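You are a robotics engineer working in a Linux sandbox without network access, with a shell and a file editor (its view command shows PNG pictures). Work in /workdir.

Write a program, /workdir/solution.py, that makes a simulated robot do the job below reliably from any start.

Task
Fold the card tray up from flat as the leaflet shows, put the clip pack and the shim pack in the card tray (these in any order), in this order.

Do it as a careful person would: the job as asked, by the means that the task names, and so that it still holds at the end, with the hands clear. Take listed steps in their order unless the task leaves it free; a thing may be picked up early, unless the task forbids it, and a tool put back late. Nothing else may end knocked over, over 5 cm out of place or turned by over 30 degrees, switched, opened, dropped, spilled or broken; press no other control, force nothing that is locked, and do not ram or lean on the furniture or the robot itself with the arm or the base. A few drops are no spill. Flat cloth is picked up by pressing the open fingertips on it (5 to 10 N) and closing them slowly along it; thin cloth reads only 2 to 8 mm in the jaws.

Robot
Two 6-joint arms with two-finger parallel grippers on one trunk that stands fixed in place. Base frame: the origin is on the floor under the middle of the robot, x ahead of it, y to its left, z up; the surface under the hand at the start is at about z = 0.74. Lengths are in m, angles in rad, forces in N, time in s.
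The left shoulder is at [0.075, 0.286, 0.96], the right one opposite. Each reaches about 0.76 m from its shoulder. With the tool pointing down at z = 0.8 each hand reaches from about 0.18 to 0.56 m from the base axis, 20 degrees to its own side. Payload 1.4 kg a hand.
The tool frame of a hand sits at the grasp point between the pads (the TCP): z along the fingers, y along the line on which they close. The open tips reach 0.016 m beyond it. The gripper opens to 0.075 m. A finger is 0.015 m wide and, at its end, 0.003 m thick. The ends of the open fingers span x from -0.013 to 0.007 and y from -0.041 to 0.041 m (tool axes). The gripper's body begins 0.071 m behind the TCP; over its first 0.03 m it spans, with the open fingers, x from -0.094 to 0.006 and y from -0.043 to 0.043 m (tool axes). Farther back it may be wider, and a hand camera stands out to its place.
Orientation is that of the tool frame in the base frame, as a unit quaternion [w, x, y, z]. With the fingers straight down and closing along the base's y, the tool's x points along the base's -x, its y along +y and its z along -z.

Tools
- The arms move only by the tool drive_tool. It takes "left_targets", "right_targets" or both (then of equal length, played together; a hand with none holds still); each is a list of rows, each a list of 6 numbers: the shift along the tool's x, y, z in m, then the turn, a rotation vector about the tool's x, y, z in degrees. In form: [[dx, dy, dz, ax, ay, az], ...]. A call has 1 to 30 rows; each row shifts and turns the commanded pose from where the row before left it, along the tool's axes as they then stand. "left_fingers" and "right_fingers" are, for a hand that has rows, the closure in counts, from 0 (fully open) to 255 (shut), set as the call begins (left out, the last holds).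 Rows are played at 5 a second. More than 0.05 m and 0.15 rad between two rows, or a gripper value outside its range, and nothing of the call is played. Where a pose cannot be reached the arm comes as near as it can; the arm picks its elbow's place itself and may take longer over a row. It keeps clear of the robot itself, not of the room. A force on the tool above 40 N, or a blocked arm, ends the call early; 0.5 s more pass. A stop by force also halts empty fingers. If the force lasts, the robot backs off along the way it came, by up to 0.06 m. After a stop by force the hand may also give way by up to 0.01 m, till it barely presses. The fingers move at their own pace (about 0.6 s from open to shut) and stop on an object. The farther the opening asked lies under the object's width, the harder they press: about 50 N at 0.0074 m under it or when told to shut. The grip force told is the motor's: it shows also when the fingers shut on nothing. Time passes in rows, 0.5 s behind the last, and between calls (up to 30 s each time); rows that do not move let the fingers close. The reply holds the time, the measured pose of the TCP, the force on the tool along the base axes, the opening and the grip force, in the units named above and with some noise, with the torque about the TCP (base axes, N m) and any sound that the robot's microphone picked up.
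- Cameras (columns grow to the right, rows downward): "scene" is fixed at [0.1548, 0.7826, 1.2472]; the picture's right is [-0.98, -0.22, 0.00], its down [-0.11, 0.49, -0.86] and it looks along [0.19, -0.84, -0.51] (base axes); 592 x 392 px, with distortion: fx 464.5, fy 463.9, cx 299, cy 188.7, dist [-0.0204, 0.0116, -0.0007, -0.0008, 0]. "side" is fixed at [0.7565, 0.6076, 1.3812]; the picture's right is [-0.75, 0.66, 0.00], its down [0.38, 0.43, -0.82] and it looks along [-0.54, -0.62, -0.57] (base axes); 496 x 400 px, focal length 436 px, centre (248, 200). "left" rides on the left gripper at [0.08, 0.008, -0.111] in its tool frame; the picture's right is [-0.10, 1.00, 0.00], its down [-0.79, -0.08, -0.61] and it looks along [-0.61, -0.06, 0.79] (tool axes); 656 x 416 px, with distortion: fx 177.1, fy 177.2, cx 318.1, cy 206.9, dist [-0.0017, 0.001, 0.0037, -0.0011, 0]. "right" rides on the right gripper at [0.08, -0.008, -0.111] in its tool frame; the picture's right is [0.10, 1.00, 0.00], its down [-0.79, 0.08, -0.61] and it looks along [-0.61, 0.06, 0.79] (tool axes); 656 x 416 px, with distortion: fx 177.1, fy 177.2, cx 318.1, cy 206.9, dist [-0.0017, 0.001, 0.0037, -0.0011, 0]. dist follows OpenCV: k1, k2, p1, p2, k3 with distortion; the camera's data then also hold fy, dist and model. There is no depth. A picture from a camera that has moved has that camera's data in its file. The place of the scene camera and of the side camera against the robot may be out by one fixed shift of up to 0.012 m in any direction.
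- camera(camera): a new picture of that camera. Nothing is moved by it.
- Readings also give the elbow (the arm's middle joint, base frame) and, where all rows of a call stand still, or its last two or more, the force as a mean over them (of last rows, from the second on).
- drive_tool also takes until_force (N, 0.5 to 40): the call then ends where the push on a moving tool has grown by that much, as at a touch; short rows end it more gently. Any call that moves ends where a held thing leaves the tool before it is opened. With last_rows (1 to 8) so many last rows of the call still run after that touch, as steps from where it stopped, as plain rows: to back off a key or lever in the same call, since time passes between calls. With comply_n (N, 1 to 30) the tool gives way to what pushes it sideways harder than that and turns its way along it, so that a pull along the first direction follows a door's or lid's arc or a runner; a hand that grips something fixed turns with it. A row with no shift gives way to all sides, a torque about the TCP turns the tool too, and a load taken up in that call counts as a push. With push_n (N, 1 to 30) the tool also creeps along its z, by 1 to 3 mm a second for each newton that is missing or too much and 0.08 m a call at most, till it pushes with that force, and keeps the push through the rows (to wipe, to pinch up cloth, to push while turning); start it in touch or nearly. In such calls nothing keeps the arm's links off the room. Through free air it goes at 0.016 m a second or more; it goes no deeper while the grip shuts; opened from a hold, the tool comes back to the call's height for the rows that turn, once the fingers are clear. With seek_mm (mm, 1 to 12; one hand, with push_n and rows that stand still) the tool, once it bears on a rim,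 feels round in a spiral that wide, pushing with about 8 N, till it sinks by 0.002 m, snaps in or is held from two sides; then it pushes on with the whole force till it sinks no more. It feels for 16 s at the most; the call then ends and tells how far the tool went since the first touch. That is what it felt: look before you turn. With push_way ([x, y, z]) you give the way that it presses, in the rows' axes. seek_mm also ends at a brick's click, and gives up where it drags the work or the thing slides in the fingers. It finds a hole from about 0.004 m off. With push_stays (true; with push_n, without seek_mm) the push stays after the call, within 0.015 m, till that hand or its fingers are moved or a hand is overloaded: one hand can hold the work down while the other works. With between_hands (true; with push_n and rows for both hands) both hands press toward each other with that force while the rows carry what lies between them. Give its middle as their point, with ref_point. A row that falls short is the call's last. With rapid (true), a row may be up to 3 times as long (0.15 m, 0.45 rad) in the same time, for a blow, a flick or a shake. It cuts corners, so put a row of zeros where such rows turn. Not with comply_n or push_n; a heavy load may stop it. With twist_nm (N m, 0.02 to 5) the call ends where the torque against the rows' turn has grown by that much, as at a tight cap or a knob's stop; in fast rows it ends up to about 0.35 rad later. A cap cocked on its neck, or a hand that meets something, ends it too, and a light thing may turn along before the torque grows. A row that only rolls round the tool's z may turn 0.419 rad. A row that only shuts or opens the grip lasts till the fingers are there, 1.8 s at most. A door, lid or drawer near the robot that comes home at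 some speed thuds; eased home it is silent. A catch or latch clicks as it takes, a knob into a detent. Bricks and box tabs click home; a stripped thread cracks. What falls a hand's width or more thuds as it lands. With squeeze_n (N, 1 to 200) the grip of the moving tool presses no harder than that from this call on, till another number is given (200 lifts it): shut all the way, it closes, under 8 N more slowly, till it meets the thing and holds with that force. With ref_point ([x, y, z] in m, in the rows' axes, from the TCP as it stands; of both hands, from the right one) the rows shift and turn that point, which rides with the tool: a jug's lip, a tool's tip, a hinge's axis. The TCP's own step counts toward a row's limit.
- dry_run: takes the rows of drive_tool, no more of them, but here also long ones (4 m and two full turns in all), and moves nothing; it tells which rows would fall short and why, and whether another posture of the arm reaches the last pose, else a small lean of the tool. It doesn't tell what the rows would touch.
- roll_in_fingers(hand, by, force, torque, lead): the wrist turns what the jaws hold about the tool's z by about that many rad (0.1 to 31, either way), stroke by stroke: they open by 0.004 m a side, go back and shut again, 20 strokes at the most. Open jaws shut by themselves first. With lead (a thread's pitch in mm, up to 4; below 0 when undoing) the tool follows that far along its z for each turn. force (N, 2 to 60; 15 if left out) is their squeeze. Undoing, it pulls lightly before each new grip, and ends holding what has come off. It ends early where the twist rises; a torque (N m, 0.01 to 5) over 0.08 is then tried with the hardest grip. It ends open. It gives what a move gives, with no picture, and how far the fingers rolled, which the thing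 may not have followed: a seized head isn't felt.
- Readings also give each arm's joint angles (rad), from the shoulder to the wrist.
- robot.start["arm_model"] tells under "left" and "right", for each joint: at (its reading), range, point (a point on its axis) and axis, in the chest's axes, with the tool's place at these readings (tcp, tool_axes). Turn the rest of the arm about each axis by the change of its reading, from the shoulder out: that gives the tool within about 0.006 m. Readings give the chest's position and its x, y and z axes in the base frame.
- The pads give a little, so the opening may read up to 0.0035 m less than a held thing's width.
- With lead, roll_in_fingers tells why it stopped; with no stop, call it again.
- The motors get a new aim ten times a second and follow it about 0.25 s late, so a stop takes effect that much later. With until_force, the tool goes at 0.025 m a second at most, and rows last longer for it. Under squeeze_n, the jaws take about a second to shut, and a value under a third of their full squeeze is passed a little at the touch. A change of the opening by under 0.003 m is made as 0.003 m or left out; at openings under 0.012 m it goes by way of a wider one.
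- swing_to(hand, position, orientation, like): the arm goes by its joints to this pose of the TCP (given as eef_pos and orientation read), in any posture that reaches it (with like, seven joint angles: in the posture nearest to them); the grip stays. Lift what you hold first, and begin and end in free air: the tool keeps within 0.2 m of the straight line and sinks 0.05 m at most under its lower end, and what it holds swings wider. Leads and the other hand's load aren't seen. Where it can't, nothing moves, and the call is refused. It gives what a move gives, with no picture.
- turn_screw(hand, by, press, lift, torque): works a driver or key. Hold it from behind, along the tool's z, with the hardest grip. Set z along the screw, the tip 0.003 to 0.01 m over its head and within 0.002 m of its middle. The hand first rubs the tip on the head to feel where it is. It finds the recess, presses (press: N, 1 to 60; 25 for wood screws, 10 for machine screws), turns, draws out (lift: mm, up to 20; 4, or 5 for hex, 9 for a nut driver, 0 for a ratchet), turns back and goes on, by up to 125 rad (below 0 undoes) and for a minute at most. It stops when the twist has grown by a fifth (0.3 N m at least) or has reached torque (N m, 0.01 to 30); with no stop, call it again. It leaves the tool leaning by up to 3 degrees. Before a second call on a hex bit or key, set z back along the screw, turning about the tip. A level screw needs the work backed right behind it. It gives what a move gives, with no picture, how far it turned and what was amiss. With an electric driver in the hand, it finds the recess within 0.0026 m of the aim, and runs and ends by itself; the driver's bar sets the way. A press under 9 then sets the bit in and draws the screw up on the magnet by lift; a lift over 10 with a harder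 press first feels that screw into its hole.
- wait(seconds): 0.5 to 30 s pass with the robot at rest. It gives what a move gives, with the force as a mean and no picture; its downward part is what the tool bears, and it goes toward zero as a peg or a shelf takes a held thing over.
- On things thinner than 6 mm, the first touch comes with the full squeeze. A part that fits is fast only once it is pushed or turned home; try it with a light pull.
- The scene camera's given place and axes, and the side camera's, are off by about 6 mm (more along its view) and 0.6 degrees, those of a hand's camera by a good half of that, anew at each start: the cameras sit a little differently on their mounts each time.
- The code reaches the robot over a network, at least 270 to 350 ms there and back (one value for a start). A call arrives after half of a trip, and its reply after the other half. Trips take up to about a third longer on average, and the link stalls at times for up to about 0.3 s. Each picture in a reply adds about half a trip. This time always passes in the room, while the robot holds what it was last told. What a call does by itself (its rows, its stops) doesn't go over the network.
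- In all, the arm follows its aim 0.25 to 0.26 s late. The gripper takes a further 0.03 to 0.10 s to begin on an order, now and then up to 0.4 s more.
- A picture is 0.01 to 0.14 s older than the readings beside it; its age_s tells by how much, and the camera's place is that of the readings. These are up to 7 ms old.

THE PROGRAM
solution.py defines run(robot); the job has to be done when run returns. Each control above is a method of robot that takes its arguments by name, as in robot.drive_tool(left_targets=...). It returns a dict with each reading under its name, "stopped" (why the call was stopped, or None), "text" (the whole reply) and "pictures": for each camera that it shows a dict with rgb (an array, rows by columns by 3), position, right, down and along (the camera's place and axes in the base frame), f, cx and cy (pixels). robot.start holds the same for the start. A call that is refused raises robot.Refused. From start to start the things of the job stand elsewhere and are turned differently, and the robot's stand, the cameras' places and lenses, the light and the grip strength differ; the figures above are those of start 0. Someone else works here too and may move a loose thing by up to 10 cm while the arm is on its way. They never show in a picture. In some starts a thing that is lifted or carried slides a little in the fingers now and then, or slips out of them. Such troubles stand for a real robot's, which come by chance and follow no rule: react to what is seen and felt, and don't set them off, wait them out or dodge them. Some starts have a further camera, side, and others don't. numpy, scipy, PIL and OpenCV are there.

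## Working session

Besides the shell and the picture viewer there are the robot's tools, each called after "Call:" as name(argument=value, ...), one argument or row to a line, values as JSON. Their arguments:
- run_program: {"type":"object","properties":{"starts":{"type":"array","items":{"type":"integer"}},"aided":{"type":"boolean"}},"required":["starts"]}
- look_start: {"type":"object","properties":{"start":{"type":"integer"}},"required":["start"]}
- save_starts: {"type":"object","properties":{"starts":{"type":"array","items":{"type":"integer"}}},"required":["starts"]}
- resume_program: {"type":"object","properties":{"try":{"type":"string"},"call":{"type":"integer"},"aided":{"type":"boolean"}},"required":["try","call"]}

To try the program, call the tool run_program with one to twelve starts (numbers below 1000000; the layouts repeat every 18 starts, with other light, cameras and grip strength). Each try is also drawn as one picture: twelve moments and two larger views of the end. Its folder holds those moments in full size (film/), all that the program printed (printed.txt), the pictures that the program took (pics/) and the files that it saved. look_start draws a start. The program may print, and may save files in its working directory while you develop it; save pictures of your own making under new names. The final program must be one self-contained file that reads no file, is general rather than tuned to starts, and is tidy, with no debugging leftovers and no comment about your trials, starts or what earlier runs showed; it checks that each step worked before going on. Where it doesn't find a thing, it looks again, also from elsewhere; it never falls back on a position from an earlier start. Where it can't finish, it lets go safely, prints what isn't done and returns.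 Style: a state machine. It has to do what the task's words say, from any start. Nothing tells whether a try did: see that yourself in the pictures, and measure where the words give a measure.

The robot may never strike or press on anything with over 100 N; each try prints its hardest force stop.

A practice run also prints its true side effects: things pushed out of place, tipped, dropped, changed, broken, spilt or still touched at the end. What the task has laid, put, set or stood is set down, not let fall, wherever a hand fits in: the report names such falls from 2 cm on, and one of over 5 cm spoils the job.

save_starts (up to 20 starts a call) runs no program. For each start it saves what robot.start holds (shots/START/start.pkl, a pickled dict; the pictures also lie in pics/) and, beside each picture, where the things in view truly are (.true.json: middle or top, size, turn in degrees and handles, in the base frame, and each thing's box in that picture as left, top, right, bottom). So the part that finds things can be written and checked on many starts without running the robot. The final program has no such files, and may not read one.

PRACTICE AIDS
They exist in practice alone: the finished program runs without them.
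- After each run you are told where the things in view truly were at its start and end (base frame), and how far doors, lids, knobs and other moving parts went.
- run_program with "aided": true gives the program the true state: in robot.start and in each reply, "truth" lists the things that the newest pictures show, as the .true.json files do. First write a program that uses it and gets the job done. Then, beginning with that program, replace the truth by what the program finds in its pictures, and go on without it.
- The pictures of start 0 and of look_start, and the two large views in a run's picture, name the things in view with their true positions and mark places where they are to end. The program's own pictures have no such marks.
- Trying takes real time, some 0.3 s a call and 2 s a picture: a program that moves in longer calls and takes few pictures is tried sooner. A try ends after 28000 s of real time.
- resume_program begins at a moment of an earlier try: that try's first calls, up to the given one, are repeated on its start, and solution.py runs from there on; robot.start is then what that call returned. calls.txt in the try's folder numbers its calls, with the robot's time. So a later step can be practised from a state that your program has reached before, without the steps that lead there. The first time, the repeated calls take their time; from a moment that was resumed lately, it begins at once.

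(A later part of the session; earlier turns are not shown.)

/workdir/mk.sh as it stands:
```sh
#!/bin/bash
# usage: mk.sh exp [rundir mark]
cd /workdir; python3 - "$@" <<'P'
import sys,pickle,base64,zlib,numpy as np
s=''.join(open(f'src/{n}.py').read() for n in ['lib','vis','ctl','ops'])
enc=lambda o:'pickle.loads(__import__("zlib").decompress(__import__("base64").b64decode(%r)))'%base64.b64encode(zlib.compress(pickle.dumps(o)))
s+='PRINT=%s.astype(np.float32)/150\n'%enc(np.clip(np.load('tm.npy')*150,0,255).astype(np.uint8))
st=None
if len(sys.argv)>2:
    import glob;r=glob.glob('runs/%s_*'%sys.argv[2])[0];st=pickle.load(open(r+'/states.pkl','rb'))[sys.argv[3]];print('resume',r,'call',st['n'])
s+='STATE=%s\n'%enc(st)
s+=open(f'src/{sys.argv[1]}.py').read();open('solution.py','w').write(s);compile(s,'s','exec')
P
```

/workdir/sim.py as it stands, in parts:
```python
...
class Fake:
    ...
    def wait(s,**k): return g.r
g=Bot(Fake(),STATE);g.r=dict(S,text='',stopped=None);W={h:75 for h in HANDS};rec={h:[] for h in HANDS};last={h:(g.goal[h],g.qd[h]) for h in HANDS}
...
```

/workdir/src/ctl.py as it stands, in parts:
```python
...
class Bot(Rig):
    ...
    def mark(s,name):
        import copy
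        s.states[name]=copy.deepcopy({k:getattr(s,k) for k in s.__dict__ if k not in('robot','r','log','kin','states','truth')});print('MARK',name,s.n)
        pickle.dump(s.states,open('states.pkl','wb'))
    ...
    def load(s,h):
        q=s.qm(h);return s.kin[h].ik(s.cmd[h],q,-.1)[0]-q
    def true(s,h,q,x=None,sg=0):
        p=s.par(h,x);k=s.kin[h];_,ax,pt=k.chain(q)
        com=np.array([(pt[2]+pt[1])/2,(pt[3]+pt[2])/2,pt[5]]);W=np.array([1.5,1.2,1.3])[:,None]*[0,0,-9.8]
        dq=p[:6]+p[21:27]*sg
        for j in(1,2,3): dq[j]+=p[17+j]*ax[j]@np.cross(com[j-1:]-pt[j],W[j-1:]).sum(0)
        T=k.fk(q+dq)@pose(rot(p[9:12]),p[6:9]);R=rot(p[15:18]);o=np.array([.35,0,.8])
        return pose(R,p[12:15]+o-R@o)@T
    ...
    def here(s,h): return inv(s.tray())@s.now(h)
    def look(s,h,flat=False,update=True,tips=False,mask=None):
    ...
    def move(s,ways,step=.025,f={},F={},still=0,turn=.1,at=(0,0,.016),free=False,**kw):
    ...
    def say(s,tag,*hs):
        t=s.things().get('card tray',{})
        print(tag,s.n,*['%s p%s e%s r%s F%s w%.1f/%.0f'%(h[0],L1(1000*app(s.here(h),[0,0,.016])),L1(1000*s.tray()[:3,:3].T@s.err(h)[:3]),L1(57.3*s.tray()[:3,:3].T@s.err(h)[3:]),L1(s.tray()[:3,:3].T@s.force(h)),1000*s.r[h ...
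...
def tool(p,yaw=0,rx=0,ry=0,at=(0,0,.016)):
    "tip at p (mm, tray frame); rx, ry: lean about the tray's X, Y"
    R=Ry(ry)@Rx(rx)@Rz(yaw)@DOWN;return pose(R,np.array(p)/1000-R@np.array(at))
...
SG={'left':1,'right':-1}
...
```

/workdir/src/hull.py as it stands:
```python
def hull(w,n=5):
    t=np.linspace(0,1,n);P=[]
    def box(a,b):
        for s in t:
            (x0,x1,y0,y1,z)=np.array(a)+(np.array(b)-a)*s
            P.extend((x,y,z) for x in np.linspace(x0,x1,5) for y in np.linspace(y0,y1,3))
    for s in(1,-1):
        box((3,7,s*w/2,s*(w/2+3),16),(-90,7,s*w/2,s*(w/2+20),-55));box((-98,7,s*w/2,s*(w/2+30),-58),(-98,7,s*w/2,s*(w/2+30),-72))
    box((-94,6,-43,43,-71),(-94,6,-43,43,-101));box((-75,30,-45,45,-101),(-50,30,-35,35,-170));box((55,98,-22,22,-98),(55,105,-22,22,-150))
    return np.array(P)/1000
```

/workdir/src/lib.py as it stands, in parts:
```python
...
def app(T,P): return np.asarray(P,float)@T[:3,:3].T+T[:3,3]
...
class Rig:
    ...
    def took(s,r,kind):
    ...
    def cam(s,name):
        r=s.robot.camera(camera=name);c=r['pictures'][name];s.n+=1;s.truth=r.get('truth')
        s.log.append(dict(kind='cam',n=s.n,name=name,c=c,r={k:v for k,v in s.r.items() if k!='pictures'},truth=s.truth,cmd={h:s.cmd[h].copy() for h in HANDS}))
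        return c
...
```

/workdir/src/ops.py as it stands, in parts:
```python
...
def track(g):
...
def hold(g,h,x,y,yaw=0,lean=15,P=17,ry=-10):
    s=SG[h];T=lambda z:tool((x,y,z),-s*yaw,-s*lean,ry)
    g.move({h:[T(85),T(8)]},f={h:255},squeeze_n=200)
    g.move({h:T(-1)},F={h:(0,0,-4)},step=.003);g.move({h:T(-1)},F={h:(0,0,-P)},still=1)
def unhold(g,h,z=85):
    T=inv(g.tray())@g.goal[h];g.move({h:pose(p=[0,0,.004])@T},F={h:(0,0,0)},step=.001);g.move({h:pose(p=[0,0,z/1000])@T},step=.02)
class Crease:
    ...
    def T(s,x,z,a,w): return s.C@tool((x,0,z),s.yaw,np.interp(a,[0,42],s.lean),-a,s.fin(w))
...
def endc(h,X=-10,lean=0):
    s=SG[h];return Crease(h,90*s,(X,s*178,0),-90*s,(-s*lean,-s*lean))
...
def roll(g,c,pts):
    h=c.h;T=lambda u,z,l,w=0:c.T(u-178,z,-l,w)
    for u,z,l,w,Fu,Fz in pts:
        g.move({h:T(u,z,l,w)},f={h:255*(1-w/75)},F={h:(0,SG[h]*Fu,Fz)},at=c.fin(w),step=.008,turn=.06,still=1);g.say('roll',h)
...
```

```bash
cd /workdir && ls runs | tail -5; ls runs/045_start6 runs/045_start6/*/ | head -60; cut -c1-260 runs/045_start6/printed.txt | tail -40
```

```text
041_start6
042_start6
043_start6
044_start6
045_start6
runs/045_start6:
calls.txt
film
film.png
log.pkl
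pics
printed.txt
solution.py
states.pkl

runs/045_start6/film/:
00_329s.png
01_329s.png
02_347s.png
03_347s.png
04_369s.png
05_369s.png
06_389s.png
07_389s.png
08_415s.png
09_415s.png
10_415s.png
11_415s.png

runs/045_start6/pics/:
186_left.json
186_left.png
nudge 146 l p(73.3 66.4 40.1) e(18.4 4.3 -1.9) r(0.0 -3.1 1.4) F(7.6 -1.8 -1.6) w0.0/45 | LbE=72 LfE=77 RbE=67 RfE=77 b=92 f=75 (380, -47, 741, -81, 0)
nudge 149 l p(-70.1 59.3 43.6) e(-15.3 -2.7 1.6) r(-0.0 2.7 -1.2) F(-6.2 3.6 3.0) w0.0/45 | LbE=72 LfE=77 RbE=67 RfE=77 b=84 f=92 (380, -46, 741, -81, 0)
MARK nudged 150
edge 154 l p(-3.7 197.7 -4.8) e(2.2 7.9 -1.8) r(1.2 0.0 0.9) F(-2.0 6.3 2.5) w74.7/0 | LbE=72 LfE=77 RbE=67 RfE=77 b=84 f=85 (380, -46, 741, -81, 0)
pinch 156 l p(-5.8 200.5 -6.8) e(-0.1 2.7 -3.8) r(1.3 -1.4 -0.2) F(1.9 -1.8 21.1) w71.0/10 | LbE=72 LfE=77 RbE=67 RfE=77 b=84 f=85 (380, -46, 741, -81, 0)
lift8 157 l p(-4.3 200.7 -0.7) e(1.7 0.3 -5.2) r(-0.5 -0.0 0.6) F(-2.8 3.7 22.1) w70.4/14 | LI=6 LT=5 LbE=72 LfE=77 RbE=67 RfE=77 b=84 f=85 (380, -46, 741, -81, 0)
lift17 158 l p(-3.9 198.7 4.4) e(2.1 -0.2 -5.3) r(-0.8 -0.1 0.8) F(-2.0 2.6 23.0) w69.9/11 | LI=11 LT=10 LbE=72 LfE=77 RbE=67 RfE=77 b=84 f=85 (380, -46, 741, -81, 0)
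lift26 159 l p(-3.3 199.2 8.5) e(2.6 2.3 -6.3) r(0.3 -0.7 0.6) F(-2.2 3.1 18.8) w62.7/14 | LI=22 LT=8 LbE=74 LfE=77 RbE=67 RfE=77 b=84 f=85 (380, -46, 741, -81, 0)
off 162 l p(-1.6 204.9 40.3) e(2.5 -0.6 0.2) r(0.0 -0.9 0.0) F(2.3 -3.9 -0.6) w74.6/0 | LI=8 LbE=73 LfE=77 RbE=67 RfE=77 b=84 f=85 (380, -46, 741, -81, 0)
MARK pinched 162
pl 167 l p(-1.9 220.2 12.1) e(3.7 17.3 -11.0) r(4.7 -0.8 1.1) F(2.2 5.1 -1.3) w0.0/45 | LI=20 LT=9 LbE=73 LfE=77 RbE=67 RfE=77 b=84 f=85 (381, -47, 741, -82, 0)
pl 168 l p(-1.0 185.9 50.6) e(4.7 7.4 -6.9) r(2.4 -0.2 0.9) F(-0.5 2.4 -3.9) w0.0/45 | LI=21 LO=25 LT=11 LbE=73 LfE=77 RbE=67 RfE=77 b=84 f=85 (381, -47, 741, -82, 0)
pl 169 l p(-6.8 151.8 80.4) e(-0.9 5.6 -3.3) r(1.4 0.7 1.0) F(-0.1 2.2 -3.0) w0.0/46 | LI=16 LO=55 LT=7 LbE=79 LfE=81 RbE=67 RfE=77 b=77 f=81 (381, -47, 741, -82, 0)
pl 170 l p(-4.1 111.5 96.3) e(1.8 1.5 -1.6) r(0.3 0.1 0.3) F(0.4 3.4 -1.6) w0.0/45 | LI=16 LO=79 LT=7 LbE=86 LfE=87 RbE=67 RfE=77 b=76 f=80 (381, -47, 741, -82, 0)
MARK ploughed 170
roll 171 l p(-5.7 106.6 90.6) e(0.3 -1.0 0.1) r(0.0 0.1 -0.1) F(0.7 0.1 2.7) w30.1/0 | LI=16 LO=86 LT=7 LbE=88 LfE=89 RbE=67 RfE=77 b=76 f=80 (381, -47, 741, -82, 0)
roll 172 l p(-3.3 95.4 79.3) e(2.6 -2.2 3.1) r(-1.2 -0.3 0.0) F(-4.6 3.6 3.3) w62.1/0 | LI=23 LO=90 LT=13 LbE=91 LfE=90 RbE=67 RfE=77 b=76 f=80 (381, -47, 741, -82, 0)
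roll 173 l p(-6.5 85.8 59.6) e(-0.5 -1.9 1.0) r(-0.4 0.1 0.1) F(-4.0 2.0 3.4) w68.2/1 | LI=31 LO=88 LT=42 LbE=89 LfE=89 RbE=67 RfE=77 b=76 f=80 (381, -47, 741, -82, 0)
MARK r1 173
roll 174 l p(-9.0 89.7 38.0) e(-2.9 2.2 -4.1) r(1.1 0.1 -0.2) F(-2.3 1.0 4.7) w63.5/1 | LI=69 LO=86 LT=42 LbE=88 LfE=89 RbE=67 RfE=77 b=77 f=80 (381, -47, 741, -82, 0)
roll 175 l p(-7.9 95.1 30.0) e(-1.7 2.9 2.3) r(0.3 0.9 0.3) F(-4.0 1.4 6.2) w49.8/1 | LI=97 LO=89 LT=36 LbE=89 LfE=89 RbE=67 RfE=77 b=78 f=80 (381, -47, 741, -82, 0)
MARK r2 175
roll 176 l p(-6.0 92.5 29.1) e(0.3 -6.7 11.8) r(-2.8 0.8 0.2) F(-3.3 3.6 7.7) w29.9/16 | LI=109 LO=89 LT=36 LbE=89 LfE=90 RbE=67 RfE=77 b=79 f=80 (381, -47, 741, -82, 0)
roll 177 l p(-5.2 93.1 27.5) e(0.8 -8.3 13.5) r(-2.0 0.0 -0.1) F(-3.0 3.1 7.6) w22.6/53 | LI=116 LO=90 LT=39 LbE=90 LfE=90 RbE=67 RfE=77 b=80 f=80 (381, -47, 741, -82, 0)
wait 178 l p(-5.0 99.7 26.2) e(0.9 -2.2 12.2) r(-0.2 -0.2 -0.3) F(-0.5 1.3 7.8) w8.2/59 | LI=123 LO=90 LT=57 LbE=90 LfE=90 RbE=67 RfE=77 b=83 f=83 (381, -47, 741, -82, 0)
MARK r3 178
MARK end 178
```

View /workdir/start0/pics/000_side.png

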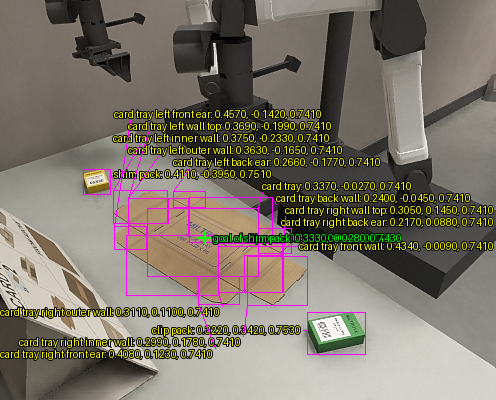

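```bash
cd /workdir && python3 - <<'P'
import json
d=json.load(open('shots/6/pics/000_scene.true.json')) if __import__('os').path.exists('shots/6/pics/000_scene.true.json') else None
import glob
print(glob.glob('shots/6/**/*',recursive=True))
for t in (d if isinstance(d,list) else d.get('things',d))[:6]: print(t)
P
cut -c1-250 runs/042_start6/printed.txt | head -24
```

```text
['shots/6/start.pkl', 'shots/6/pics', 'shots/6/pics/000_scene.png', 'shots/6/pics/000_left.json', 'shots/6/pics/000_left.png', 'shots/6/pics/000_side.true.json', 'shots/6/pics/000_scene.json', 'shots/6/pics/000_scene.true.json', 'shots/6/pics/000_right.true.json', 'shots/6/pics/000_right.png', 'shots/6/pics/000_left.true.json', 'shots/6/pics/000_side.json', 'shots/6/pics/000_right.json', 'shots/6/pics/000_side.png']
{'name': 'card tray', 'centre': [0.438, -0.08, 0.741], 'size': [0.216, 0.133, 0.003], 'yaw': -90.0, 'tilt': 0, 'foot_top_z': [0.74, 0.743], 'box': [252, 166, 314, 212]}
{'name': 'clip pack', 'centre': [0.43, 0.351, 0.753], 'size': [0.052, 0.085, 0.026], 'yaw': -19.0, 'tilt': 0, 'foot_top_z': [0.74, 0.766], 'box': [248, 291, 304, 352]}
{'name': 'card tray inside', 'top': [0.442, -0.08, 0.743], 'size': [0.172, 0.106], 'yaw': -90.0}
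{'name': 'shim pack', 'centre': [0.593, -0.368, 0.751], 'size': [0.055, 0.075, 0.022], 'yaw': -32.0, 'tilt': 0, 'foot_top_z': [0.74, 0.762], 'box': [221, 127, 252, 146]}
{'name': 'card tray right front ear', 'centre': [0.34, -0.214, 0.741], 'handles': [[0.344, -0.239, 0.741]], 'moves': 'turns', 'axis': [-1.0, 0.01, 0.0], 'pivot': [0.339, -0.184, 0.741], 'now': 0.0, 'shut_open': [90.0, 0.0], 'box': [315, 157, 337, 168]}
{'name': 'card tray front wall', 'centre': [0.34, -0.079, 0.741], 'moves': 'turns', 'axis': [0.01, 1.0, 0.0], 'pivot': [0.371, -0.079, 0.741], 'now': 0.0, 'shut_open': [90.0, 0.0], 'box': [313, 168, 344, 212]}
look left 86 cc 0.76 tip moves [-2.7  0.7  0.1] [-0.8 -0.2 -0.5]
fl 94 l p(-25.5 59.1 26.1) e(1.9 -3.0 2.9) r(0.2 -1.3 -0.1) F(-6.8 3.4 14.2) w0.0/42 | LbE=1 LfE=-19 RbE=1 RfE=-19 b=65 f=144 (381, -48, 741, -82, 0)
fl 107 l p(31.2 71.3 23.9) e(3.3 9.1 0.7) r(0.9 0.1 1.0) F(6.5 -0.3 10.1) w0.0/42 | LbE=-15 LfE=-12 RbE=-15 RfE=-12 b=142 f=85 (381, -47, 741, -82, 0)
MARK flat 110
ear 113 l p(26.1 129.2 23.0) e(4.0 7.1 -0.9) r(0.5 0.2 0.8) F(3.9 0.4 -1.9) w0.0/42 | LbE=66 LfE=-12 RbE=-7 RfE=-12 b=90 f=85 (381, -47, 741, -82, 0)
ear 114 l p(48.5 74.0 21.0) e(-0.4 7.8 -2.8) r(0.7 0.9 0.3) F(-0.8 1.7 2.5) w0.0/42 | LbE=139 LfE=-12 RbE=-7 RfE=-12 b=74 f=85 (381, -47, 741, -82, 0)
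ear 118 l p(-22.2 124.4 22.3) e(-0.3 2.3 -1.6) r(0.6 -0.2 0.0) F(-3.1 1.1 1.5) w0.0/42 | LbE=72 LfE=71 RbE=-6 RfE=-12 b=74 f=87 (381, -47, 741, -82, 0)
ear 119 l p(-45.5 65.9 24.8) e(3.3 -0.1 0.8) r(0.2 -0.4 0.6) F(-2.1 3.3 1.5) w0.0/42 | LbE=72 LfE=148 RbE=-6 RfE=-12 b=74 f=73 (381, -47, 741, -82, 0)
look right 124 cc 0.73 tip moves [-0.8  1.8 -3.3] [-0.5  0.1 -0.1]
ear 130 r p(12.0 -126.3 10.4) e(-9.4 -4.3 -13.6) r(-0.0 2.4 0.3) F(3.7 -2.3 -1.5) w0.0/42 | LbE=72 LfE=77 RbE=72 RfE=-12 b=84 f=73 (381, -47, 741, -82, 0)
ear 131 r p(31.7 -66.8 13.6) e(-16.5 -0.8 -10.3) r(0.2 4.1 -0.0) F(0.1 -2.6 2.3) w0.0/43 | LbE=72 LfE=77 RbE=130 RfE=-12 b=72 f=73 (381, -47, 741, -82, 0)
ear 135 r p(-22.5 -126.3 22.7) e(-0.6 -4.2 -1.2) r(-0.7 -0.2 -0.0) F(-4.5 -0.3 1.0) w0.0/42 | LbE=72 LfE=77 RbE=67 RfE=65 b=67 f=86 (381, -47, 741, -82, 0)
ear 136 r p(-43.4 -69.4 24.6) e(5.3 -3.4 0.6) r(-0.1 -1.2 -0.1) F(-3.3 -0.5 1.2) w0.0/42 | LbE=72 LfE=77 RbE=67 RfE=146 b=67 f=75 (381, -47, 741, -82, 0)
look left 141 cc 0.69 tip moves [ 2.4 -2.6  2.4] [-0.1 -0.3 -0.4]
MARK ears 141
off 154 l p(-5.0 203.0 37.5) e(1.1 -2.8 -4.1) r(0.3 -0.9 -0.2) F(3.8 -3.1 -0.6) w75.0/0 | LI=11 LT=-1 LbE=72 LfE=77 RbE=67 RfE=77 b=69 f=75 (381, -45, 741, -82, 0)
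MARK pinched 154
pl 159 l p(-1.6 208.2 18.5) e(4.0 6.0 -5.2) r(1.3 -1.1 0.7) F(3.0 2.8 -2.1) w0.0/44 | LI=26 LO=6 LT=8 LbE=72 LfE=77 RbE=67 RfE=77 b=69 f=75 (381, -45, 741, -82, 0)
pl 160 l p(-5.6 184.9 52.5) e(0.3 6.7 -5.2) r(1.6 -0.0 0.5) F(0.4 3.1 -3.5) w0.0/45 | LI=27 LO=25 LT=10 LbE=72 LfE=77 RbE=67 RfE=77 b=69 f=75 (381, -45, 741, -82, 0)
pl 161 l p(-6.7 151.8 79.5) e(-0.7 5.5 -4.3) r(1.3 0.4 0.6) F(-0.9 2.4 -4.1) w0.0/45 | LI=22 LO=54 LT=7 LbE=73 LfE=77 RbE=67 RfE=77 b=69 f=75 (381, -45, 741, -82, 0)
pl 162 l p(-1.1 111.9 94.8) e(4.6 1.9 -3.2) r(0.1 -0.8 0.5) F(1.5 1.9 -1.4) w0.0/45 | LI=22 LO=78 LT=7 LbE=84 LfE=86 RbE=67 RfE=77 b=69 f=75 (381, -45, 741, -82, 0)
MARK ploughed 162
roll 163 l p(-4.9 107.1 87.5) e(1.1 -0.5 -3.0) r(0.1 -0.3 -0.0) F(0.8 0.7 3.1) w30.1/0 | LI=22 LO=84 LT=7 LbE=87 LfE=88 RbE=67 RfE=77 b=69 f=75 (381, -45, 741, -82, 0)
roll 164 l p(-1.9 91.8 77.6) e(4.0 -4.7 2.3) r(-1.4 -0.8 -0.2) F(-4.0 2.6 3.8) w62.1/0 | LI=30 LO=91 LT=11 LbE=92 LfE=92 RbE=67 RfE=77 b=69 f=75 (381, -45, 741, -82, 0)
```

```bash
cd /workdir && cat >> src/ops.py <<'E'
def flatten2(g,h,side,Y=62,lean=22,r=47,top=165,M=.62):
    s=SG[h];P=lambda v,z:tool((side*v,s*Y,z),-s*90,-s*lean)
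    A=lambda a:P(66.5+r*np.cos(np.radians(a))+4*np.sin(np.radians(a)),r*np.sin(np.radians(a))-1.5*np.cos(np.radians(a))-1.5)
    N=lambda a:M/r*1000*np.clip((a-64)/60,0,1)*np.array([-side*np.sin(np.radians(a)),0,np.cos(np.radians(a))])*[.6,1,1]
    g.move({h:P(118,85)},f={h:255},squeeze_n=200,step=.03,still=1,free=True)
    g.move({h:[P(118,40),P(100,42)]},step=.015)
    for a in(90,120,top): g.move({h:A(a)},F={h:N(a)},step=.006,still=1)
    F=N(top);zt=r*np.sin(np.radians(top))
    for k in range(4):
        g.say('fl',h);z=1000*app(g.here(h),[0,0,.016])[2]
        if z<zt+1.5 or F[2]<-22: break
        F[2]=max(-23,F[2]-(z-zt)/2);g.move({h:A(top)},F={h:F},still=2)
    g.took(g.robot.wait(seconds=2),'wait');g.say('flw',h)
    g.move({h:[A(125)]},F={h:N(90)},step=.01);g.move({h:[A(95),P(80,50),P(90,85)]},F={h:(0,0,0)},step=.012);g.say('up',h)
E
cat > src/e16.py <<'E'
def job(g):
    h='left';o='right'
    g.move({'left':tool((0,160,90),-90,-25)},f={'left':0},still=2);track(g);g.look('left')
    for side,x in((-1,22),(1,-28)):
        hold(g,o,x,-52,ry=-10 if side<0 else -17);flatten2(g,h,side)
        if side<0: unhold(g,o,10)
    g.mark('flat');g.cam('side')
E
./mk.sh e16 034 w1 && python3 sim.py
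```

```text
resume runs/034_start6 call 84
done 107
```

Call:
resume_program(
  try="runs/034_start6",
  call=84,
  aided=true,
)

```text
start 6: the program ran to its end; ended at 259 s after 32 calls; force stops 0; side effects: ct tray is still touched; picture: runs/046_start6/film.png
truly, at the start (base frame, m): card tray middle [0.438, -0.08, 0.741], turned -90.0 degrees; clip pack middle [0.43, 0.351, 0.753], turned -19.0 degrees; card tray inside top [0.442, -0.08, 0.743], turned -90.0 degrees; shim pack middle [0.593, -0.368, 0.751], turned -32.0 degrees; card tray right front ear middle [0.34, -0.214, 0.741], turned to 0.0 degrees (shut 90.0, open 0.0); card tray front wall middle [0.34, -0.079, 0.741], turned to 0.0 degrees (shut 90.0, open 0.0); card tray right outer wall middle [0.437, -0.22, 0.741], turned to 0.0 degrees (shut 90.0, open 0.0); card tray right wall top middle [0.437, -0.255, 0.741], turned to 0.0 degrees (shut 90.0, open 0.0); card tray right inner wall middle [0.437, -0.289, 0.741], turned to 0.0 degrees (shut 90.0, open 0.0); card tray left front ear middle [0.342, 0.056, 0.741], turned to 0.0 degrees (shut 90.0, open 0.0); card tray right back ear middle [0.534, -0.215, 0.741], turned to 0.0 degrees (shut 90.0, open 0.0); card tray back wall middle [0.536, -0.08, 0.741], turned to 0.0 degrees (shut 90.0, open 0.0); card tray left outer wall middle [0.439, 0.06, 0.741], turned to 0.0 degrees (shut 90.0, open 0.0); card tray left wall top middle [0.439, 0.095, 0.741], turned to 0.0 degrees (shut 90.0, open 0.0); card tray left inner wall middle [0.439, 0.129, 0.741], turned to 0.0 degrees (shut 90.0, open 0.0); card tray left back ear middle [0.535, 0.054, 0.741], turned to 0.0 degrees (shut 90.0, open 0.0)
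truly, at the end (base frame, m): card tray middle [0.379, -0.047, 0.741], turned -82.0 degrees; clip pack middle [0.43, 0.351, 0.753], turned -19.0 degrees; card tray inside top [0.383, -0.047, 0.743], turned -82.0 degrees; shim pack middle [0.593, -0.368, 0.751], turned -32.0 degrees; card tray front wall middle [0.311, -0.056, 0.773], turned to 86.7 degrees (shut 90.0, open 0.0); card tray right front ear middle [0.309, -0.185, 0.771], turned to -41.1 degrees (shut 90.0, open 0.0); card tray right outer wall middle [0.398, -0.186, 0.742], turned to 0.0 degrees (shut 90.0, open 0.0); card tray left back ear middle [0.433, 0.096, 0.771], turned to -5.3 degrees (shut 90.0, open 0.0); card tray back wall middle [0.448, -0.038, 0.773], turned to 84.5 degrees (shut 90.0, open 0.0); card tray right wall top middle [0.403, -0.221, 0.742], turned to 0.0 degrees (shut 90.0, open 0.0); card tray right back ear middle [0.469, -0.171, 0.771], turned to -5.3 degrees (shut 90.0, open 0.0); card tray left outer wall middle [0.361, 0.091, 0.742], turned to 0.0 degrees (shut 90.0, open 0.0); card tray right inner wall middle [0.407, -0.255, 0.742], turned to -0.0 degrees (shut 90.0, open 0.0); card tray left wall top middle [0.356, 0.126, 0.742], turned to 0.1 degrees (shut 90.0, open 0.0); card tray left inner wall middle [0.351, 0.16, 0.742], turned to 0.1 degrees (shut 90.0, open 0.0); card tray left front ear middle [0.275, 0.067, 0.771], turned to -41.1 degrees (shut 90.0, open 0.0)
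truly, parts that move: card tray right front ear turns from 90 (shut) to 0 (open) degrees: 0 at the start, -76.7 to 0 on the way, -41.1 at the end; card tray front wall turns from 90 (shut) to 0 (open) degrees: 0 at the start, 0 to 160.7 on the way, 86.7 at the end; card tray right outer wall turns from 90 (shut) to 0 (open) degrees: 0 at the start, 0 to 0 on the way, 0 at the end; card tray right wall top turns from 90 (shut) to 0 (open) degrees: 0 at the start, 0 to 0 on the way, 0 at the end; card tray right inner wall turns from 90 (shut) to 0 (open) degrees: 0 at the start, 0 to 0 on the way, -0 at the end; card tray left front ear turns from 90 (shut) to 0 (open) degrees: 0 at the start, -76.7 to 0 on the way, -41.1 at the end; card tray right back ear turns from 90 (shut) to 0 (open) degrees: 0 at the start, -17 to 0.9 on the way, -5.3 at the end; card tray back wall turns from 90 (shut) to 0 (open) degrees: 0 at the start, 0 to 142.6 on the way, 84.5 at the end
look left 86 cc 0.76 tip moves [-2.7  0.7  0.1] [-0.8 -0.2 -0.5]
fl 94 l p(-26.0 60.1 21.1) e(-3.8 -2.0 9.1) r(0.6 0.3 -0.1) F(-5.6 3.9 20.5) w0.0/45 | LbE=1 LfE=-31 RbE=1 RfE=-31 b=65 f=149 (381, -48, 741, -82, 0)
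fl 95 l p(-24.4 63.1 11.8) e(-2.1 0.7 -0.2) r(1.2 0.5 -0.4) F(-2.3 0.3 18.6) w0.0/45 | LbE=1 LfE=-75 RbE=1 RfE=-75 b=65 f=160 (381, -48, 741, -82, 0)
flw 96 l p(-24.3 63.1 11.5) e(-2.0 0.8 -0.5) r(1.1 0.5 -0.4) F(-2.4 -0.0 18.7) w0.0/45 | LbE=1 LfE=-77 RbE=1 RfE=-77 b=65 f=161 (381, -48, 741, -82, 0)
up 98 l p(-86.6 63.1 84.3) e(3.3 1.2 -0.7) r(-0.1 -0.2 0.8) F(0.0 0.9 -2.5) w0.0/45 | LbE=1 LfE=-41 RbE=1 RfE=-41 b=65 f=93 (381, -48, 741, -82, 0)
fl 108 l p(41.5 72.0 16.1) e(18.3 9.8 4.1) r(1.0 -3.3 1.7) F(6.1 0.3 12.8) w0.0/45 | LbE=-11 LfE=-41 RbE=-11 RfE=-41 b=140 f=87 (379, -48, 741, -82, 0)
fl 109 l p(41.2 72.4 15.5) e(18.0 10.1 3.5) r(0.9 -3.5 1.6) F(5.7 0.5 13.4) w0.0/45 | LbE=-12 LfE=-41 RbE=-12 RfE=-41 b=141 f=87 (379, -48, 741, -82, 0)
fl 110 l p(40.9 72.5 14.8) e(17.7 10.2 2.7) r(1.1 -3.7 1.6) F(5.6 -0.1 14.1) w0.0/45 | LbE=-14 LfE=-41 RbE=-14 RfE=-41 b=142 f=87 (379, -48, 741, -82, 0)
fl 111 l p(40.2 73.0 14.0) e(17.0 10.7 1.9) r(1.1 -3.5 1.6) F(5.2 0.3 15.4) w0.0/45 | LbE=-16 LfE=-41 RbE=-16 RfE=-41 b=142 f=87 (379, -48, 741, -82, 0)
flw 113 l p(40.1 72.9 13.7) e(16.9 10.6 1.7) r(1.2 -3.6 1.6) F(4.8 1.0 15.7) w0.0/45 | LbE=-17 LfE=-41 RbE=-17 RfE=-41 b=143 f=87 (379, -47, 741, -82, 0)
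up 115 l p(85.9 57.7 83.8) e(-4.1 -4.4 -1.2) r(0.1 -0.1 -1.0) F(0.3 -0.3 -1.8) w0.0/45 | LbE=-5 LfE=-41 RbE=-5 RfE=-41 b=84 f=87 (379, -47, 741, -82, 0)
MARK flat 115
MARK end 116
```

```bash
cd /workdir && cat > src/e17.py <<'E'
def job(g):
    h='left';o='right';c=endc(h)
    roll(g,c,[(80,72,35,46,0,-7)]);g.cam(o)
    roll(g,c,[(102,68,33,52,1,-9),(120,62,30,60,0,-10),(132,54,28,62,-3,-11),(138,46,28,62,-4,-13)]);g.cam(o);g.took(g.robot.wait(seconds=3),'wait');g.say('wait',h);g.mark('pre')
    roll(g,c,[(122,64,30,60,-4,-6),(100,71,33,52,-3,-6),(80,70,35,44,-2,-8)]);g.cam(o);g.mark('back')
E
./mk.sh e17 045 r1 && python3 sim.py
```

```text
resume runs/045_start6 call 173
done 181
```

Call:
resume_program(
  try="runs/045_start6",
  call=173,
  aided=true,
)

```text
start 6: the program ran to its end; ended at 422 s after 12 calls; force stops 0; side effects: ct tray is still touched; ct tray left inner is still touched; picture: runs/047_start6/film.png
truly, at the start (base frame, m): card tray middle [0.438, -0.08, 0.741], turned -90.0 degrees; clip pack middle [0.43, 0.351, 0.753], turned -19.0 degrees; card tray inside top [0.442, -0.08, 0.743], turned -90.0 degrees; shim pack middle [0.593, -0.368, 0.751], turned -32.0 degrees; card tray right front ear middle [0.34, -0.214, 0.741], turned to 0.0 degrees (shut 90.0, open 0.0); card tray front wall middle [0.34, -0.079, 0.741], turned to 0.0 degrees (shut 90.0, open 0.0); card tray right outer wall middle [0.437, -0.22, 0.741], turned to 0.0 degrees (shut 90.0, open 0.0); card tray right wall top middle [0.437, -0.255, 0.741], turned to 0.0 degrees (shut 90.0, open 0.0); card tray right inner wall middle [0.437, -0.289, 0.741], turned to 0.0 degrees (shut 90.0, open 0.0); card tray left front ear middle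 [0.342, 0.056, 0.741], turned to 0.0 degrees (shut 90.0, open 0.0); card tray right back ear middle [0.534, -0.215, 0.741], turned to 0.0 degrees (shut 90.0, open 0.0); card tray back wall middle [0.536, -0.08, 0.741], turned to 0.0 degrees (shut 90.0, open 0.0); card tray left outer wall middle [0.439, 0.06, 0.741], turned to 0.0 degrees (shut 90.0, open 0.0); card tray left wall top middle [0.439, 0.095, 0.741], turned to 0.0 degrees (shut 90.0, open 0.0); card tray left inner wall middle [0.439, 0.129, 0.741], turned to 0.0 degrees (shut 90.0, open 0.0); card tray left back ear middle [0.535, 0.054, 0.741], turned to 0.0 degrees (shut 90.0, open 0.0)
truly, at the end (base frame, m): card tray middle [0.381, -0.047, 0.741], turned -82.0 degrees; clip pack middle [0.43, 0.351, 0.753], turned -19.0 degrees; card tray inside top [0.385, -0.046, 0.743], turned -82.0 degrees; shim pack middle [0.593, -0.368, 0.751], turned -32.0 degrees; card tray left wall top middle [0.362, 0.084, 0.8], turned to 91.8 degrees (shut 90.0, open 0.0); card tray left inner wall middle [0.367, 0.05, 0.804], turned to 18.6 degrees (shut 90.0, open 0.0); card tray left outer wall middle [0.364, 0.074, 0.77], turned to 64.3 degrees (shut 90.0, open 0.0); card tray right front ear middle [0.356, -0.164, 0.775], turned to 77.0 degrees (shut 90.0, open 0.0); card tray left front ear middle [0.322, 0.031, 0.775], turned to 128.6 degrees (shut 90.0, open 0.0); card tray front wall middle [0.311, -0.057, 0.773], turned to 82.2 degrees (shut 90.0, open 0.0); card tray left back ear middle [0.416, 0.045, 0.775], turned to 128.5 degrees (shut 90.0, open 0.0); card tray right outer wall middle [0.401, -0.186, 0.742], turned to 0.0 degrees (shut 90.0, open 0.0); card tray right back ear middle [0.441, -0.156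, 0.775], turned to 67.0 degrees (shut 90.0, open 0.0); card tray right wall top middle [0.406, -0.22, 0.742], turned to 0.0 degrees (shut 90.0, open 0.0); card tray back wall middle [0.451, -0.037, 0.773], turned to 82.3 degrees (shut 90.0, open 0.0); card tray right inner wall middle [0.411, -0.254, 0.742], turned to -0.0 degrees (shut 90.0, open 0.0)
truly, parts that move: card tray right front ear turns from 90 (shut) to 0 (open) degrees: 0 at the start, 0 to 77.1 on the way, 77 at the end; card tray front wall turns from 90 (shut) to 0 (open) degrees: 0 at the start, 0 to 92.1 on the way, 82.2 at the end; card tray right outer wall turns from 90 (shut) to 0 (open) degrees: 0 at the start, 0 to 0.1 on the way, 0 at the end; card tray right wall top turns from 90 (shut) to 0 (open) degrees: 0 at the start, 0 to 0 on the way, 0 at the end; card tray right inner wall turns from 90 (shut) to 0 (open) degrees: 0 at the start, 0 to 0 on the way, -0 at the end; card tray left front ear turns from 90 (shut) to 0 (open) degrees: 0 at the start, 0 to 128.6 on the way, 128.6 at the end; card tray right back ear turns from 90 (shut) to 0 (open) degrees: 0 at the start, 0 to 67 on the way, 67 at the end; card tray back wall turns from 90 (shut) to 0 (open) degrees: 0 at the start, 0 to 92.1 on the way, 82.3 at the end
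roll 174 l p(-8.4 98.8 52.6) e(-2.4 -0.3 -6.1) r(1.1 -0.1 -0.5) F(3.2 -3.7 2.5) w46.6/2 | LI=32 LO=79 LT=62 LbE=86 LfE=87 RbE=67 RfE=77 b=77 f=80 (381, -47, 741, -82, 0)
roll 176 l p(-8.6 125.1 49.1) e(-2.6 1.0 -4.5) r(1.4 -0.3 -0.5) F(2.7 -3.5 5.6) w53.0/2 | LI=30 LO=60 LT=73 LbE=81 LfE=82 RbE=67 RfE=77 b=78 f=80 (381, -47, 741, -82, 0)
roll 177 l p(-7.4 163.3 34.4) e(-1.5 16.2 -12.0) r(4.5 -0.5 0.4) F(1.6 -0.6 1.5) w59.8/0 | LI=28 LO=24 LT=90 LbE=68 LfE=77 RbE=67 RfE=77 b=80 f=80 (381, -47, 741, -82, 0)
roll 178 l p(-9.2 177.7 18.5) e(-3.3 16.8 -20.2) r(5.9 -0.2 0.3) F(0.6 0.3 3.8) w62.9/0 | LI=28 LO=4 LT=99 LbE=68 LfE=77 RbE=67 RfE=77 b=80 f=80 (381, -47, 741, -82, 0)
roll 179 l p(-7.7 176.0 9.6) e(-2.0 9.3 -21.2) r(5.3 -1.4 -0.4) F(-0.1 -0.8 6.0) w63.0/0 | LI=27 LT=107 LbE=72 LfE=77 RbE=67 RfE=77 b=80 f=80 (381, -47, 741, -82, 0)
wait 181 l p(-7.7 176.4 9.2) e(-2.0 9.7 -21.6) r(5.3 -1.4 -0.4) F(-0.2 -0.3 5.1) w63.0/0 | LI=27 LT=107 LbE=72 LfE=77 RbE=67 RfE=77 b=80 f=80 (381, -47, 741, -82, 0)
MARK pre 181
roll 182 l p(-5.4 151.8 38.5) e(0.6 3.3 -10.2) r(2.0 0.1 0.5) F(0.1 2.2 -1.5) w59.8/0 | LI=21 LO=36 LT=96 LbE=88 LfE=88 RbE=67 RfE=77 b=80 f=80 (381, -47, 741, -82, 0)
roll 183 l p(-6.0 132.0 43.8) e(-0.1 9.5 -12.7) r(2.8 0.3 1.1) F(-2.3 5.8 4.2) w51.8/0 | LI=19 LO=51 LT=95 LbE=109 LfE=109 RbE=67 RfE=77 b=81 f=81 (381, -47, 741, -82, 0)
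roll 184 l p(-6.6 114.4 47.4) e(-0.6 15.6 -9.5) r(3.4 0.7 1.4) F(-2.3 7.7 8.4) w43.7/0 | LI=19 LO=64 LT=92 LbE=128 LfE=128 RbE=67 RfE=77 b=82 f=82 (381, -47, 741, -82, 0)
MARK back 185
MARK end 185
```

```bash
cd /workdir && cat > src/e18.py <<'E'
def job(g):
    h='left';o='right';c=endc(h)
    roll(g,c,[(160,55,30,62,0,0),(190,70,35,62,0,0),(215,70,40,62,0,0)]);g.cam(o)
    roll(g,c,[(215,40,48,0,0,0),(205,6,48,0,0,0),(172,4,48,0,-1,0),(150,22,48,0,-2,1),(128,42,48,0,-3,1),(112,48,48,0,-3,0)]);g.cam(o);g.mark('raised')
    roll(g,c,[(72,84,40,62,-2,0),(66,72,35,60,-1,-4)]);g.cam(o);g.mark('r1')
    roll(g,c,[(66,54,22,55,1,-6),(74,36,10,43,2,-5)]);g.cam(o);g.mark('r2')
    roll(g,c,[(88,22,3,26,0,-3),(99,18,0,11,0,-2)]);g.took(g.robot.wait(seconds=5),'wait');g.say('wait',h);g.mark('r3');g.cam(o)
E
./mk.sh e18 047 pre && python3 sim.py
```

```text
resume runs/047_start6 call 181
done 196
```

Call:
resume_program(
  try="runs/047_start6",
  call=181,
  aided=true,
)

```text
start 6: the program ran to its end; ended at 452 s after 21 calls; force stops 0; side effects: ct tray is still touched; ct tray left side is still touched; ct tray left inner is still touched; picture: runs/048_start6/film.png
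truly, at the start (base frame, m): card tray middle [0.438, -0.08, 0.741], turned -90.0 degrees; clip pack middle [0.43, 0.351, 0.753], turned -19.0 degrees; card tray inside top [0.442, -0.08, 0.743], turned -90.0 degrees; shim pack middle [0.593, -0.368, 0.751], turned -32.0 degrees; card tray right front ear middle [0.34, -0.214, 0.741], turned to 0.0 degrees (shut 90.0, open 0.0); card tray front wall middle [0.34, -0.079, 0.741], turned to 0.0 degrees (shut 90.0, open 0.0); card tray right outer wall middle [0.437, -0.22, 0.741], turned to 0.0 degrees (shut 90.0, open 0.0); card tray right wall top middle [0.437, -0.255, 0.741], turned to 0.0 degrees (shut 90.0, open 0.0); card tray right inner wall middle [0.437, -0.289, 0.741], turned to 0.0 degrees (shut 90.0, open 0.0); card tray left front ear middle [0.342, 0.056, 0.741], turned to 0.0 degrees (shut 90.0, open 0.0); card tray right back ear middle [0.534, -0.215, 0.741], turned to 0.0 degrees (shut 90.0, open 0.0); card tray back wall middle [0.536, -0.08, 0.741], turned to 0.0 degrees (shut 90.0, open 0.0); card tray left outer wall middle [0.439, 0.06, 0.741], turned to 0.0 degrees (shut 90.0, open 0.0); card tray left wall top middle [0.439, 0.095, 0.741], turned to 0.0 degrees (shut 90.0, open 0.0); card tray left inner wall middle [0.439, 0.129, 0.741], turned to 0.0 degrees (shut 90.0, open 0.0); card tray left back ear middle [0.535, 0.054, 0.741], turned to 0.0 degrees (shut 90.0, open 0.0)
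truly, at the end (base frame, m): card tray middle [0.381, -0.047, 0.741], turned -82.0 degrees; clip pack middle [0.43, 0.351, 0.753], turned -19.0 degrees; card tray inside top [0.385, -0.046, 0.743], turned -82.0 degrees; shim pack middle [0.593, -0.368, 0.751], turned -32.0 degrees; card tray left wall top middle [0.366, 0.057, 0.807], turned to 45.8 degrees (shut 90.0, open 0.0); card tray left inner wall middle [0.368, 0.048, 0.779], turned to 121.4 degrees (shut 90.0, open 0.0); card tray left outer wall middle [0.366, 0.06, 0.773], turned to 90.3 degrees (shut 90.0, open 0.0); card tray left front ear middle [0.326, 0.051, 0.776], turned to 89.9 degrees (shut 90.0, open 0.0); card tray right front ear middle [0.356, -0.163, 0.775], turned to 77.0 degrees (shut 90.0, open 0.0); card tray left back ear middle [0.407, 0.063, 0.776], turned to 89.9 degrees (shut 90.0, open 0.0); card tray front wall middle [0.311, -0.057, 0.773], turned to 82.1 degrees (shut 90.0, open 0.0); card tray right outer wall middle [0.401, -0.186, 0.742], turned to 0.0 degrees (shut 90.0, open 0.0); card tray right back ear middle [0.441, -0.156, 0.775], turned to 67.0 degrees (shut 90.0, open 0.0); card tray right wall top middle [0.406, -0.22, 0.742], turned to 0.0 degrees (shut 90.0, open 0.0); card tray back wall middle [0.452, -0.037, 0.773], turned to 82.1 degrees (shut 90.0, open 0.0); card tray right inner wall middle [0.411, -0.254, 0.742], turned to -0.0 degrees (shut 90.0, open 0.0)
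truly, parts that move: card tray right front ear turns from 90 (shut) to 0 (open) degrees: 0 at the start, 0 to 77 on the way, 77 at the end; card tray front wall turns from 90 (shut) to 0 (open) degrees: 0 at the start, 0 to 82.1 on the way, 82.1 at the end; card tray right outer wall turns from 90 (shut) to 0 (open) degrees: 0 at the start, 0 to 0 on the way, 0 at the end; card tray right wall top turns from 90 (shut) to 0 (open) degrees: 0 at the start, 0 to 0 on the way, 0 at the end; card tray right inner wall turns from 90 (shut) to 0 (open) degrees: 0 at the start, 0 to 0 on the way, -0 at the end; card tray left front ear turns from 90 (shut) to 0 (open) degrees: 0 at the start, 0 to 106.4 on the way, 89.9 at the end; card tray right back ear turns from 90 (shut) to 0 (open) degrees: 0 at the start, 0 to 67 on the way, 67 at the end; card tray back wall turns from 90 (shut) to 0 (open) degrees: 0 at the start, 0 to 82.1 on the way, 82.1 at the end
=72 LfE=77 RbE=67 RfE=77 b=80 f=80 (381, -47, 741, -82, 0)
roll 184 l p(-8.9 235.7 51.3) e(-2.8 -3.1 1.3) r(0.3 0.2 -0.5) F(-0.5 -1.2 0.9) w62.9/0 | LI=14 LO=21 LT=61 LbE=72 LfE=77 RbE=67 RfE=77 b=80 f=80 (381, -47, 741, -82, 0)
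roll 186 l p(-2.4 216.5 40.3) e(3.4 1.6 0.2) r(-0.3 -0.5 0.7) F(0.7 1.0 2.2) w0.0/45 | LI=14 LO=21 LT=61 LbE=72 LfE=77 RbE=67 RfE=77 b=80 f=80 (381, -47, 741, -82, 0)
roll 187 l p(-3.2 205.0 7.4) e(2.7 0.1 1.3) r(-0.5 -0.3 0.4) F(0.4 0.9 2.9) w0.0/45 | LI=14 LO=21 LT=61 LbE=72 LfE=77 RbE=67 RfE=77 b=80 f=80 (381, -47, 741, -82, 0)
roll 188 l p(-4.1 171.0 8.1) e(1.8 -0.8 3.9) r(-0.9 -0.3 0.2) F(-0.2 1.5 1.9) w0.0/45 | LI=14 LO=21 LT=61 LbE=72 LfE=77 RbE=67 RfE=77 b=80 f=80 (381, -47, 741, -82, 0)
roll 189 l p(-3.2 146.2 27.6) e(2.8 -3.4 5.2) r(-1.8 -0.1 0.1) F(0.8 1.8 -3.1) w0.0/46 | LI=14 LO=42 LT=61 LbE=74 LfE=77 RbE=67 RfE=77 b=78 f=80 (381, -47, 741, -82, 0)
roll 190 l p(-5.4 126.1 43.5) e(0.6 -1.7 1.2) r(-1.1 0.6 0.3) F(-0.5 2.3 -4.1) w0.0/45 | LI=14 LO=69 LT=61 LbE=83 LfE=84 RbE=67 RfE=77 b=75 f=78 (381, -47, 741, -82, 0)
roll 191 l p(-3.3 111.6 48.2) e(2.6 -0.3 0.0) r(-0.8 -0.1 0.2) F(0.6 2.6 -3.8) w0.0/45 | LI=14 LO=84 LT=60 LbE=88 LfE=88 RbE=67 RfE=77 b=75 f=78 (381, -47, 741, -82, 0)
MARK raised 192
roll 193 l p(-3.6 95.5 64.4) e(2.3 -0.2 0.3) r(-0.6 -0.2 0.3) F(0.3 1.3 -3.8) w62.1/1 | LI=15 LO=74 LT=65 LbE=85 LfE=85 RbE=67 RfE=77 b=76 f=78 (381, -47, 741, -82, 0)
roll 194 l p(-4.7 92.6 53.3) e(1.3 1.9 -1.4) r(0.6 0.4 0.6) F(-2.5 2.3 4.5) w59.5/2 | LI=23 LO=76 LT=69 LbE=88 LfE=86 RbE=67 RfE=77 b=76 f=78 (381, -47, 741, -82, 0)
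MARK r1 195
roll 196 l p(-6.8 84.4 49.2) e(-0.6 -6.6 5.3) r(-1.8 0.7 -0.4) F(-1.8 0.7 7.8) w56.0/4 | LI=30 LO=87 LT=64 LbE=107 LfE=91 RbE=67 RfE=77 b=77 f=78 (381, -47, 741, -82, 0)
roll 197 l p(-6.6 83.5 49.1) e(-0.4 -10.7 16.6) r(-3.5 0.9 -0.4) F(-3.1 2.1 10.5) w43.7/4 | LI=49 LO=93 LT=49 LbE=116 LfE=106 RbE=67 RfE=77 b=80 f=79 (381, -47, 741, -82, 0)
MARK r2 198
roll 199 l p(-2.7 85.9 49.8) e(3.5 -13.5 28.3) r(-5.7 0.5 -0.3) F(-2.6 5.7 14.7) w33.0/37 | LI=110 LO=93 LT=-1 LbE=104 LfE=103 RbE=67 RfE=77 b=79 f=79 (381, -47, 741, -82, 0)
roll 200 l p(-2.5 87.2 49.4) e(3.8 -15.4 31.2) r(-6.6 1.1 -0.4) F(-3.1 7.2 14.1) w31.4/59 | LI=118 LO=92 LT=-7 LbE=100 LfE=99 RbE=67 RfE=77 b=80 f=79 (381, -47, 741, -82, 0)
wait 201 l p(-2.9 98.4 44.7) e(3.1 -5.6 26.7) r(-2.0 -0.1 0.6) F(-0.4 3.1 14.5) w11.5/8 | LI=122 LO=90 LT=42 LbE=90 LfE=90 RbE=67 RfE=77 b=82 f=82 (381, -47, 741, -82, 0)
MARK r3 201
MARK end 202
```

```bash
cd /workdir && cat >> src/ops.py <<'E'
def pullears(g,h,u=123,lean=-10,P=14):
    s=SG[h];T=lambda z,u=u:tool((0,s*u,z),-s*90,-s*lean)
    g.move({h:T(95)},f={h:0},squeeze_n=200,still=1,free=True);g.cam(h)
    g.move({h:T(75)},still=1,free=True);g.say('above',h)
    g.move({h:T(62)},F={h:(0,0,-7)},step=.004,still=1);g.say('on',h)
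    for w,z in((60,57),(46,53),(34,49)):
        g.move({h:T(z)},f={h:255*(1-w/75)},F={h:(0,0,-P)},step=.003,still=2);g.say('w%d'%w,h)
E
cat > src/e19.py <<'E'
def job(g):
    h='left';o='right';c=endc(h)
    roll(g,c,[(66,76,35,56,-1,-4)])
    unhold(g,o,95);g.say('free',h)
    pullears(g,o);g.mark('pulled');g.cam('side')
    roll(g,c,[(68,64,30,50,0,-6),(68,48,20,46,1,-6),(76,34,10,36,2,-5)]);g.mark('r2')
    roll(g,c,[(88,22,3,23,0,-3),(99,18,0,11,0,-2)]);g.took(g.robot.wait(seconds=5),'wait');g.say('wait',h);g.mark('r3')
E
./mk.sh e19 045 r1 && python3 sim.py
```

```text
resume runs/045_start6 call 173
done 187
```

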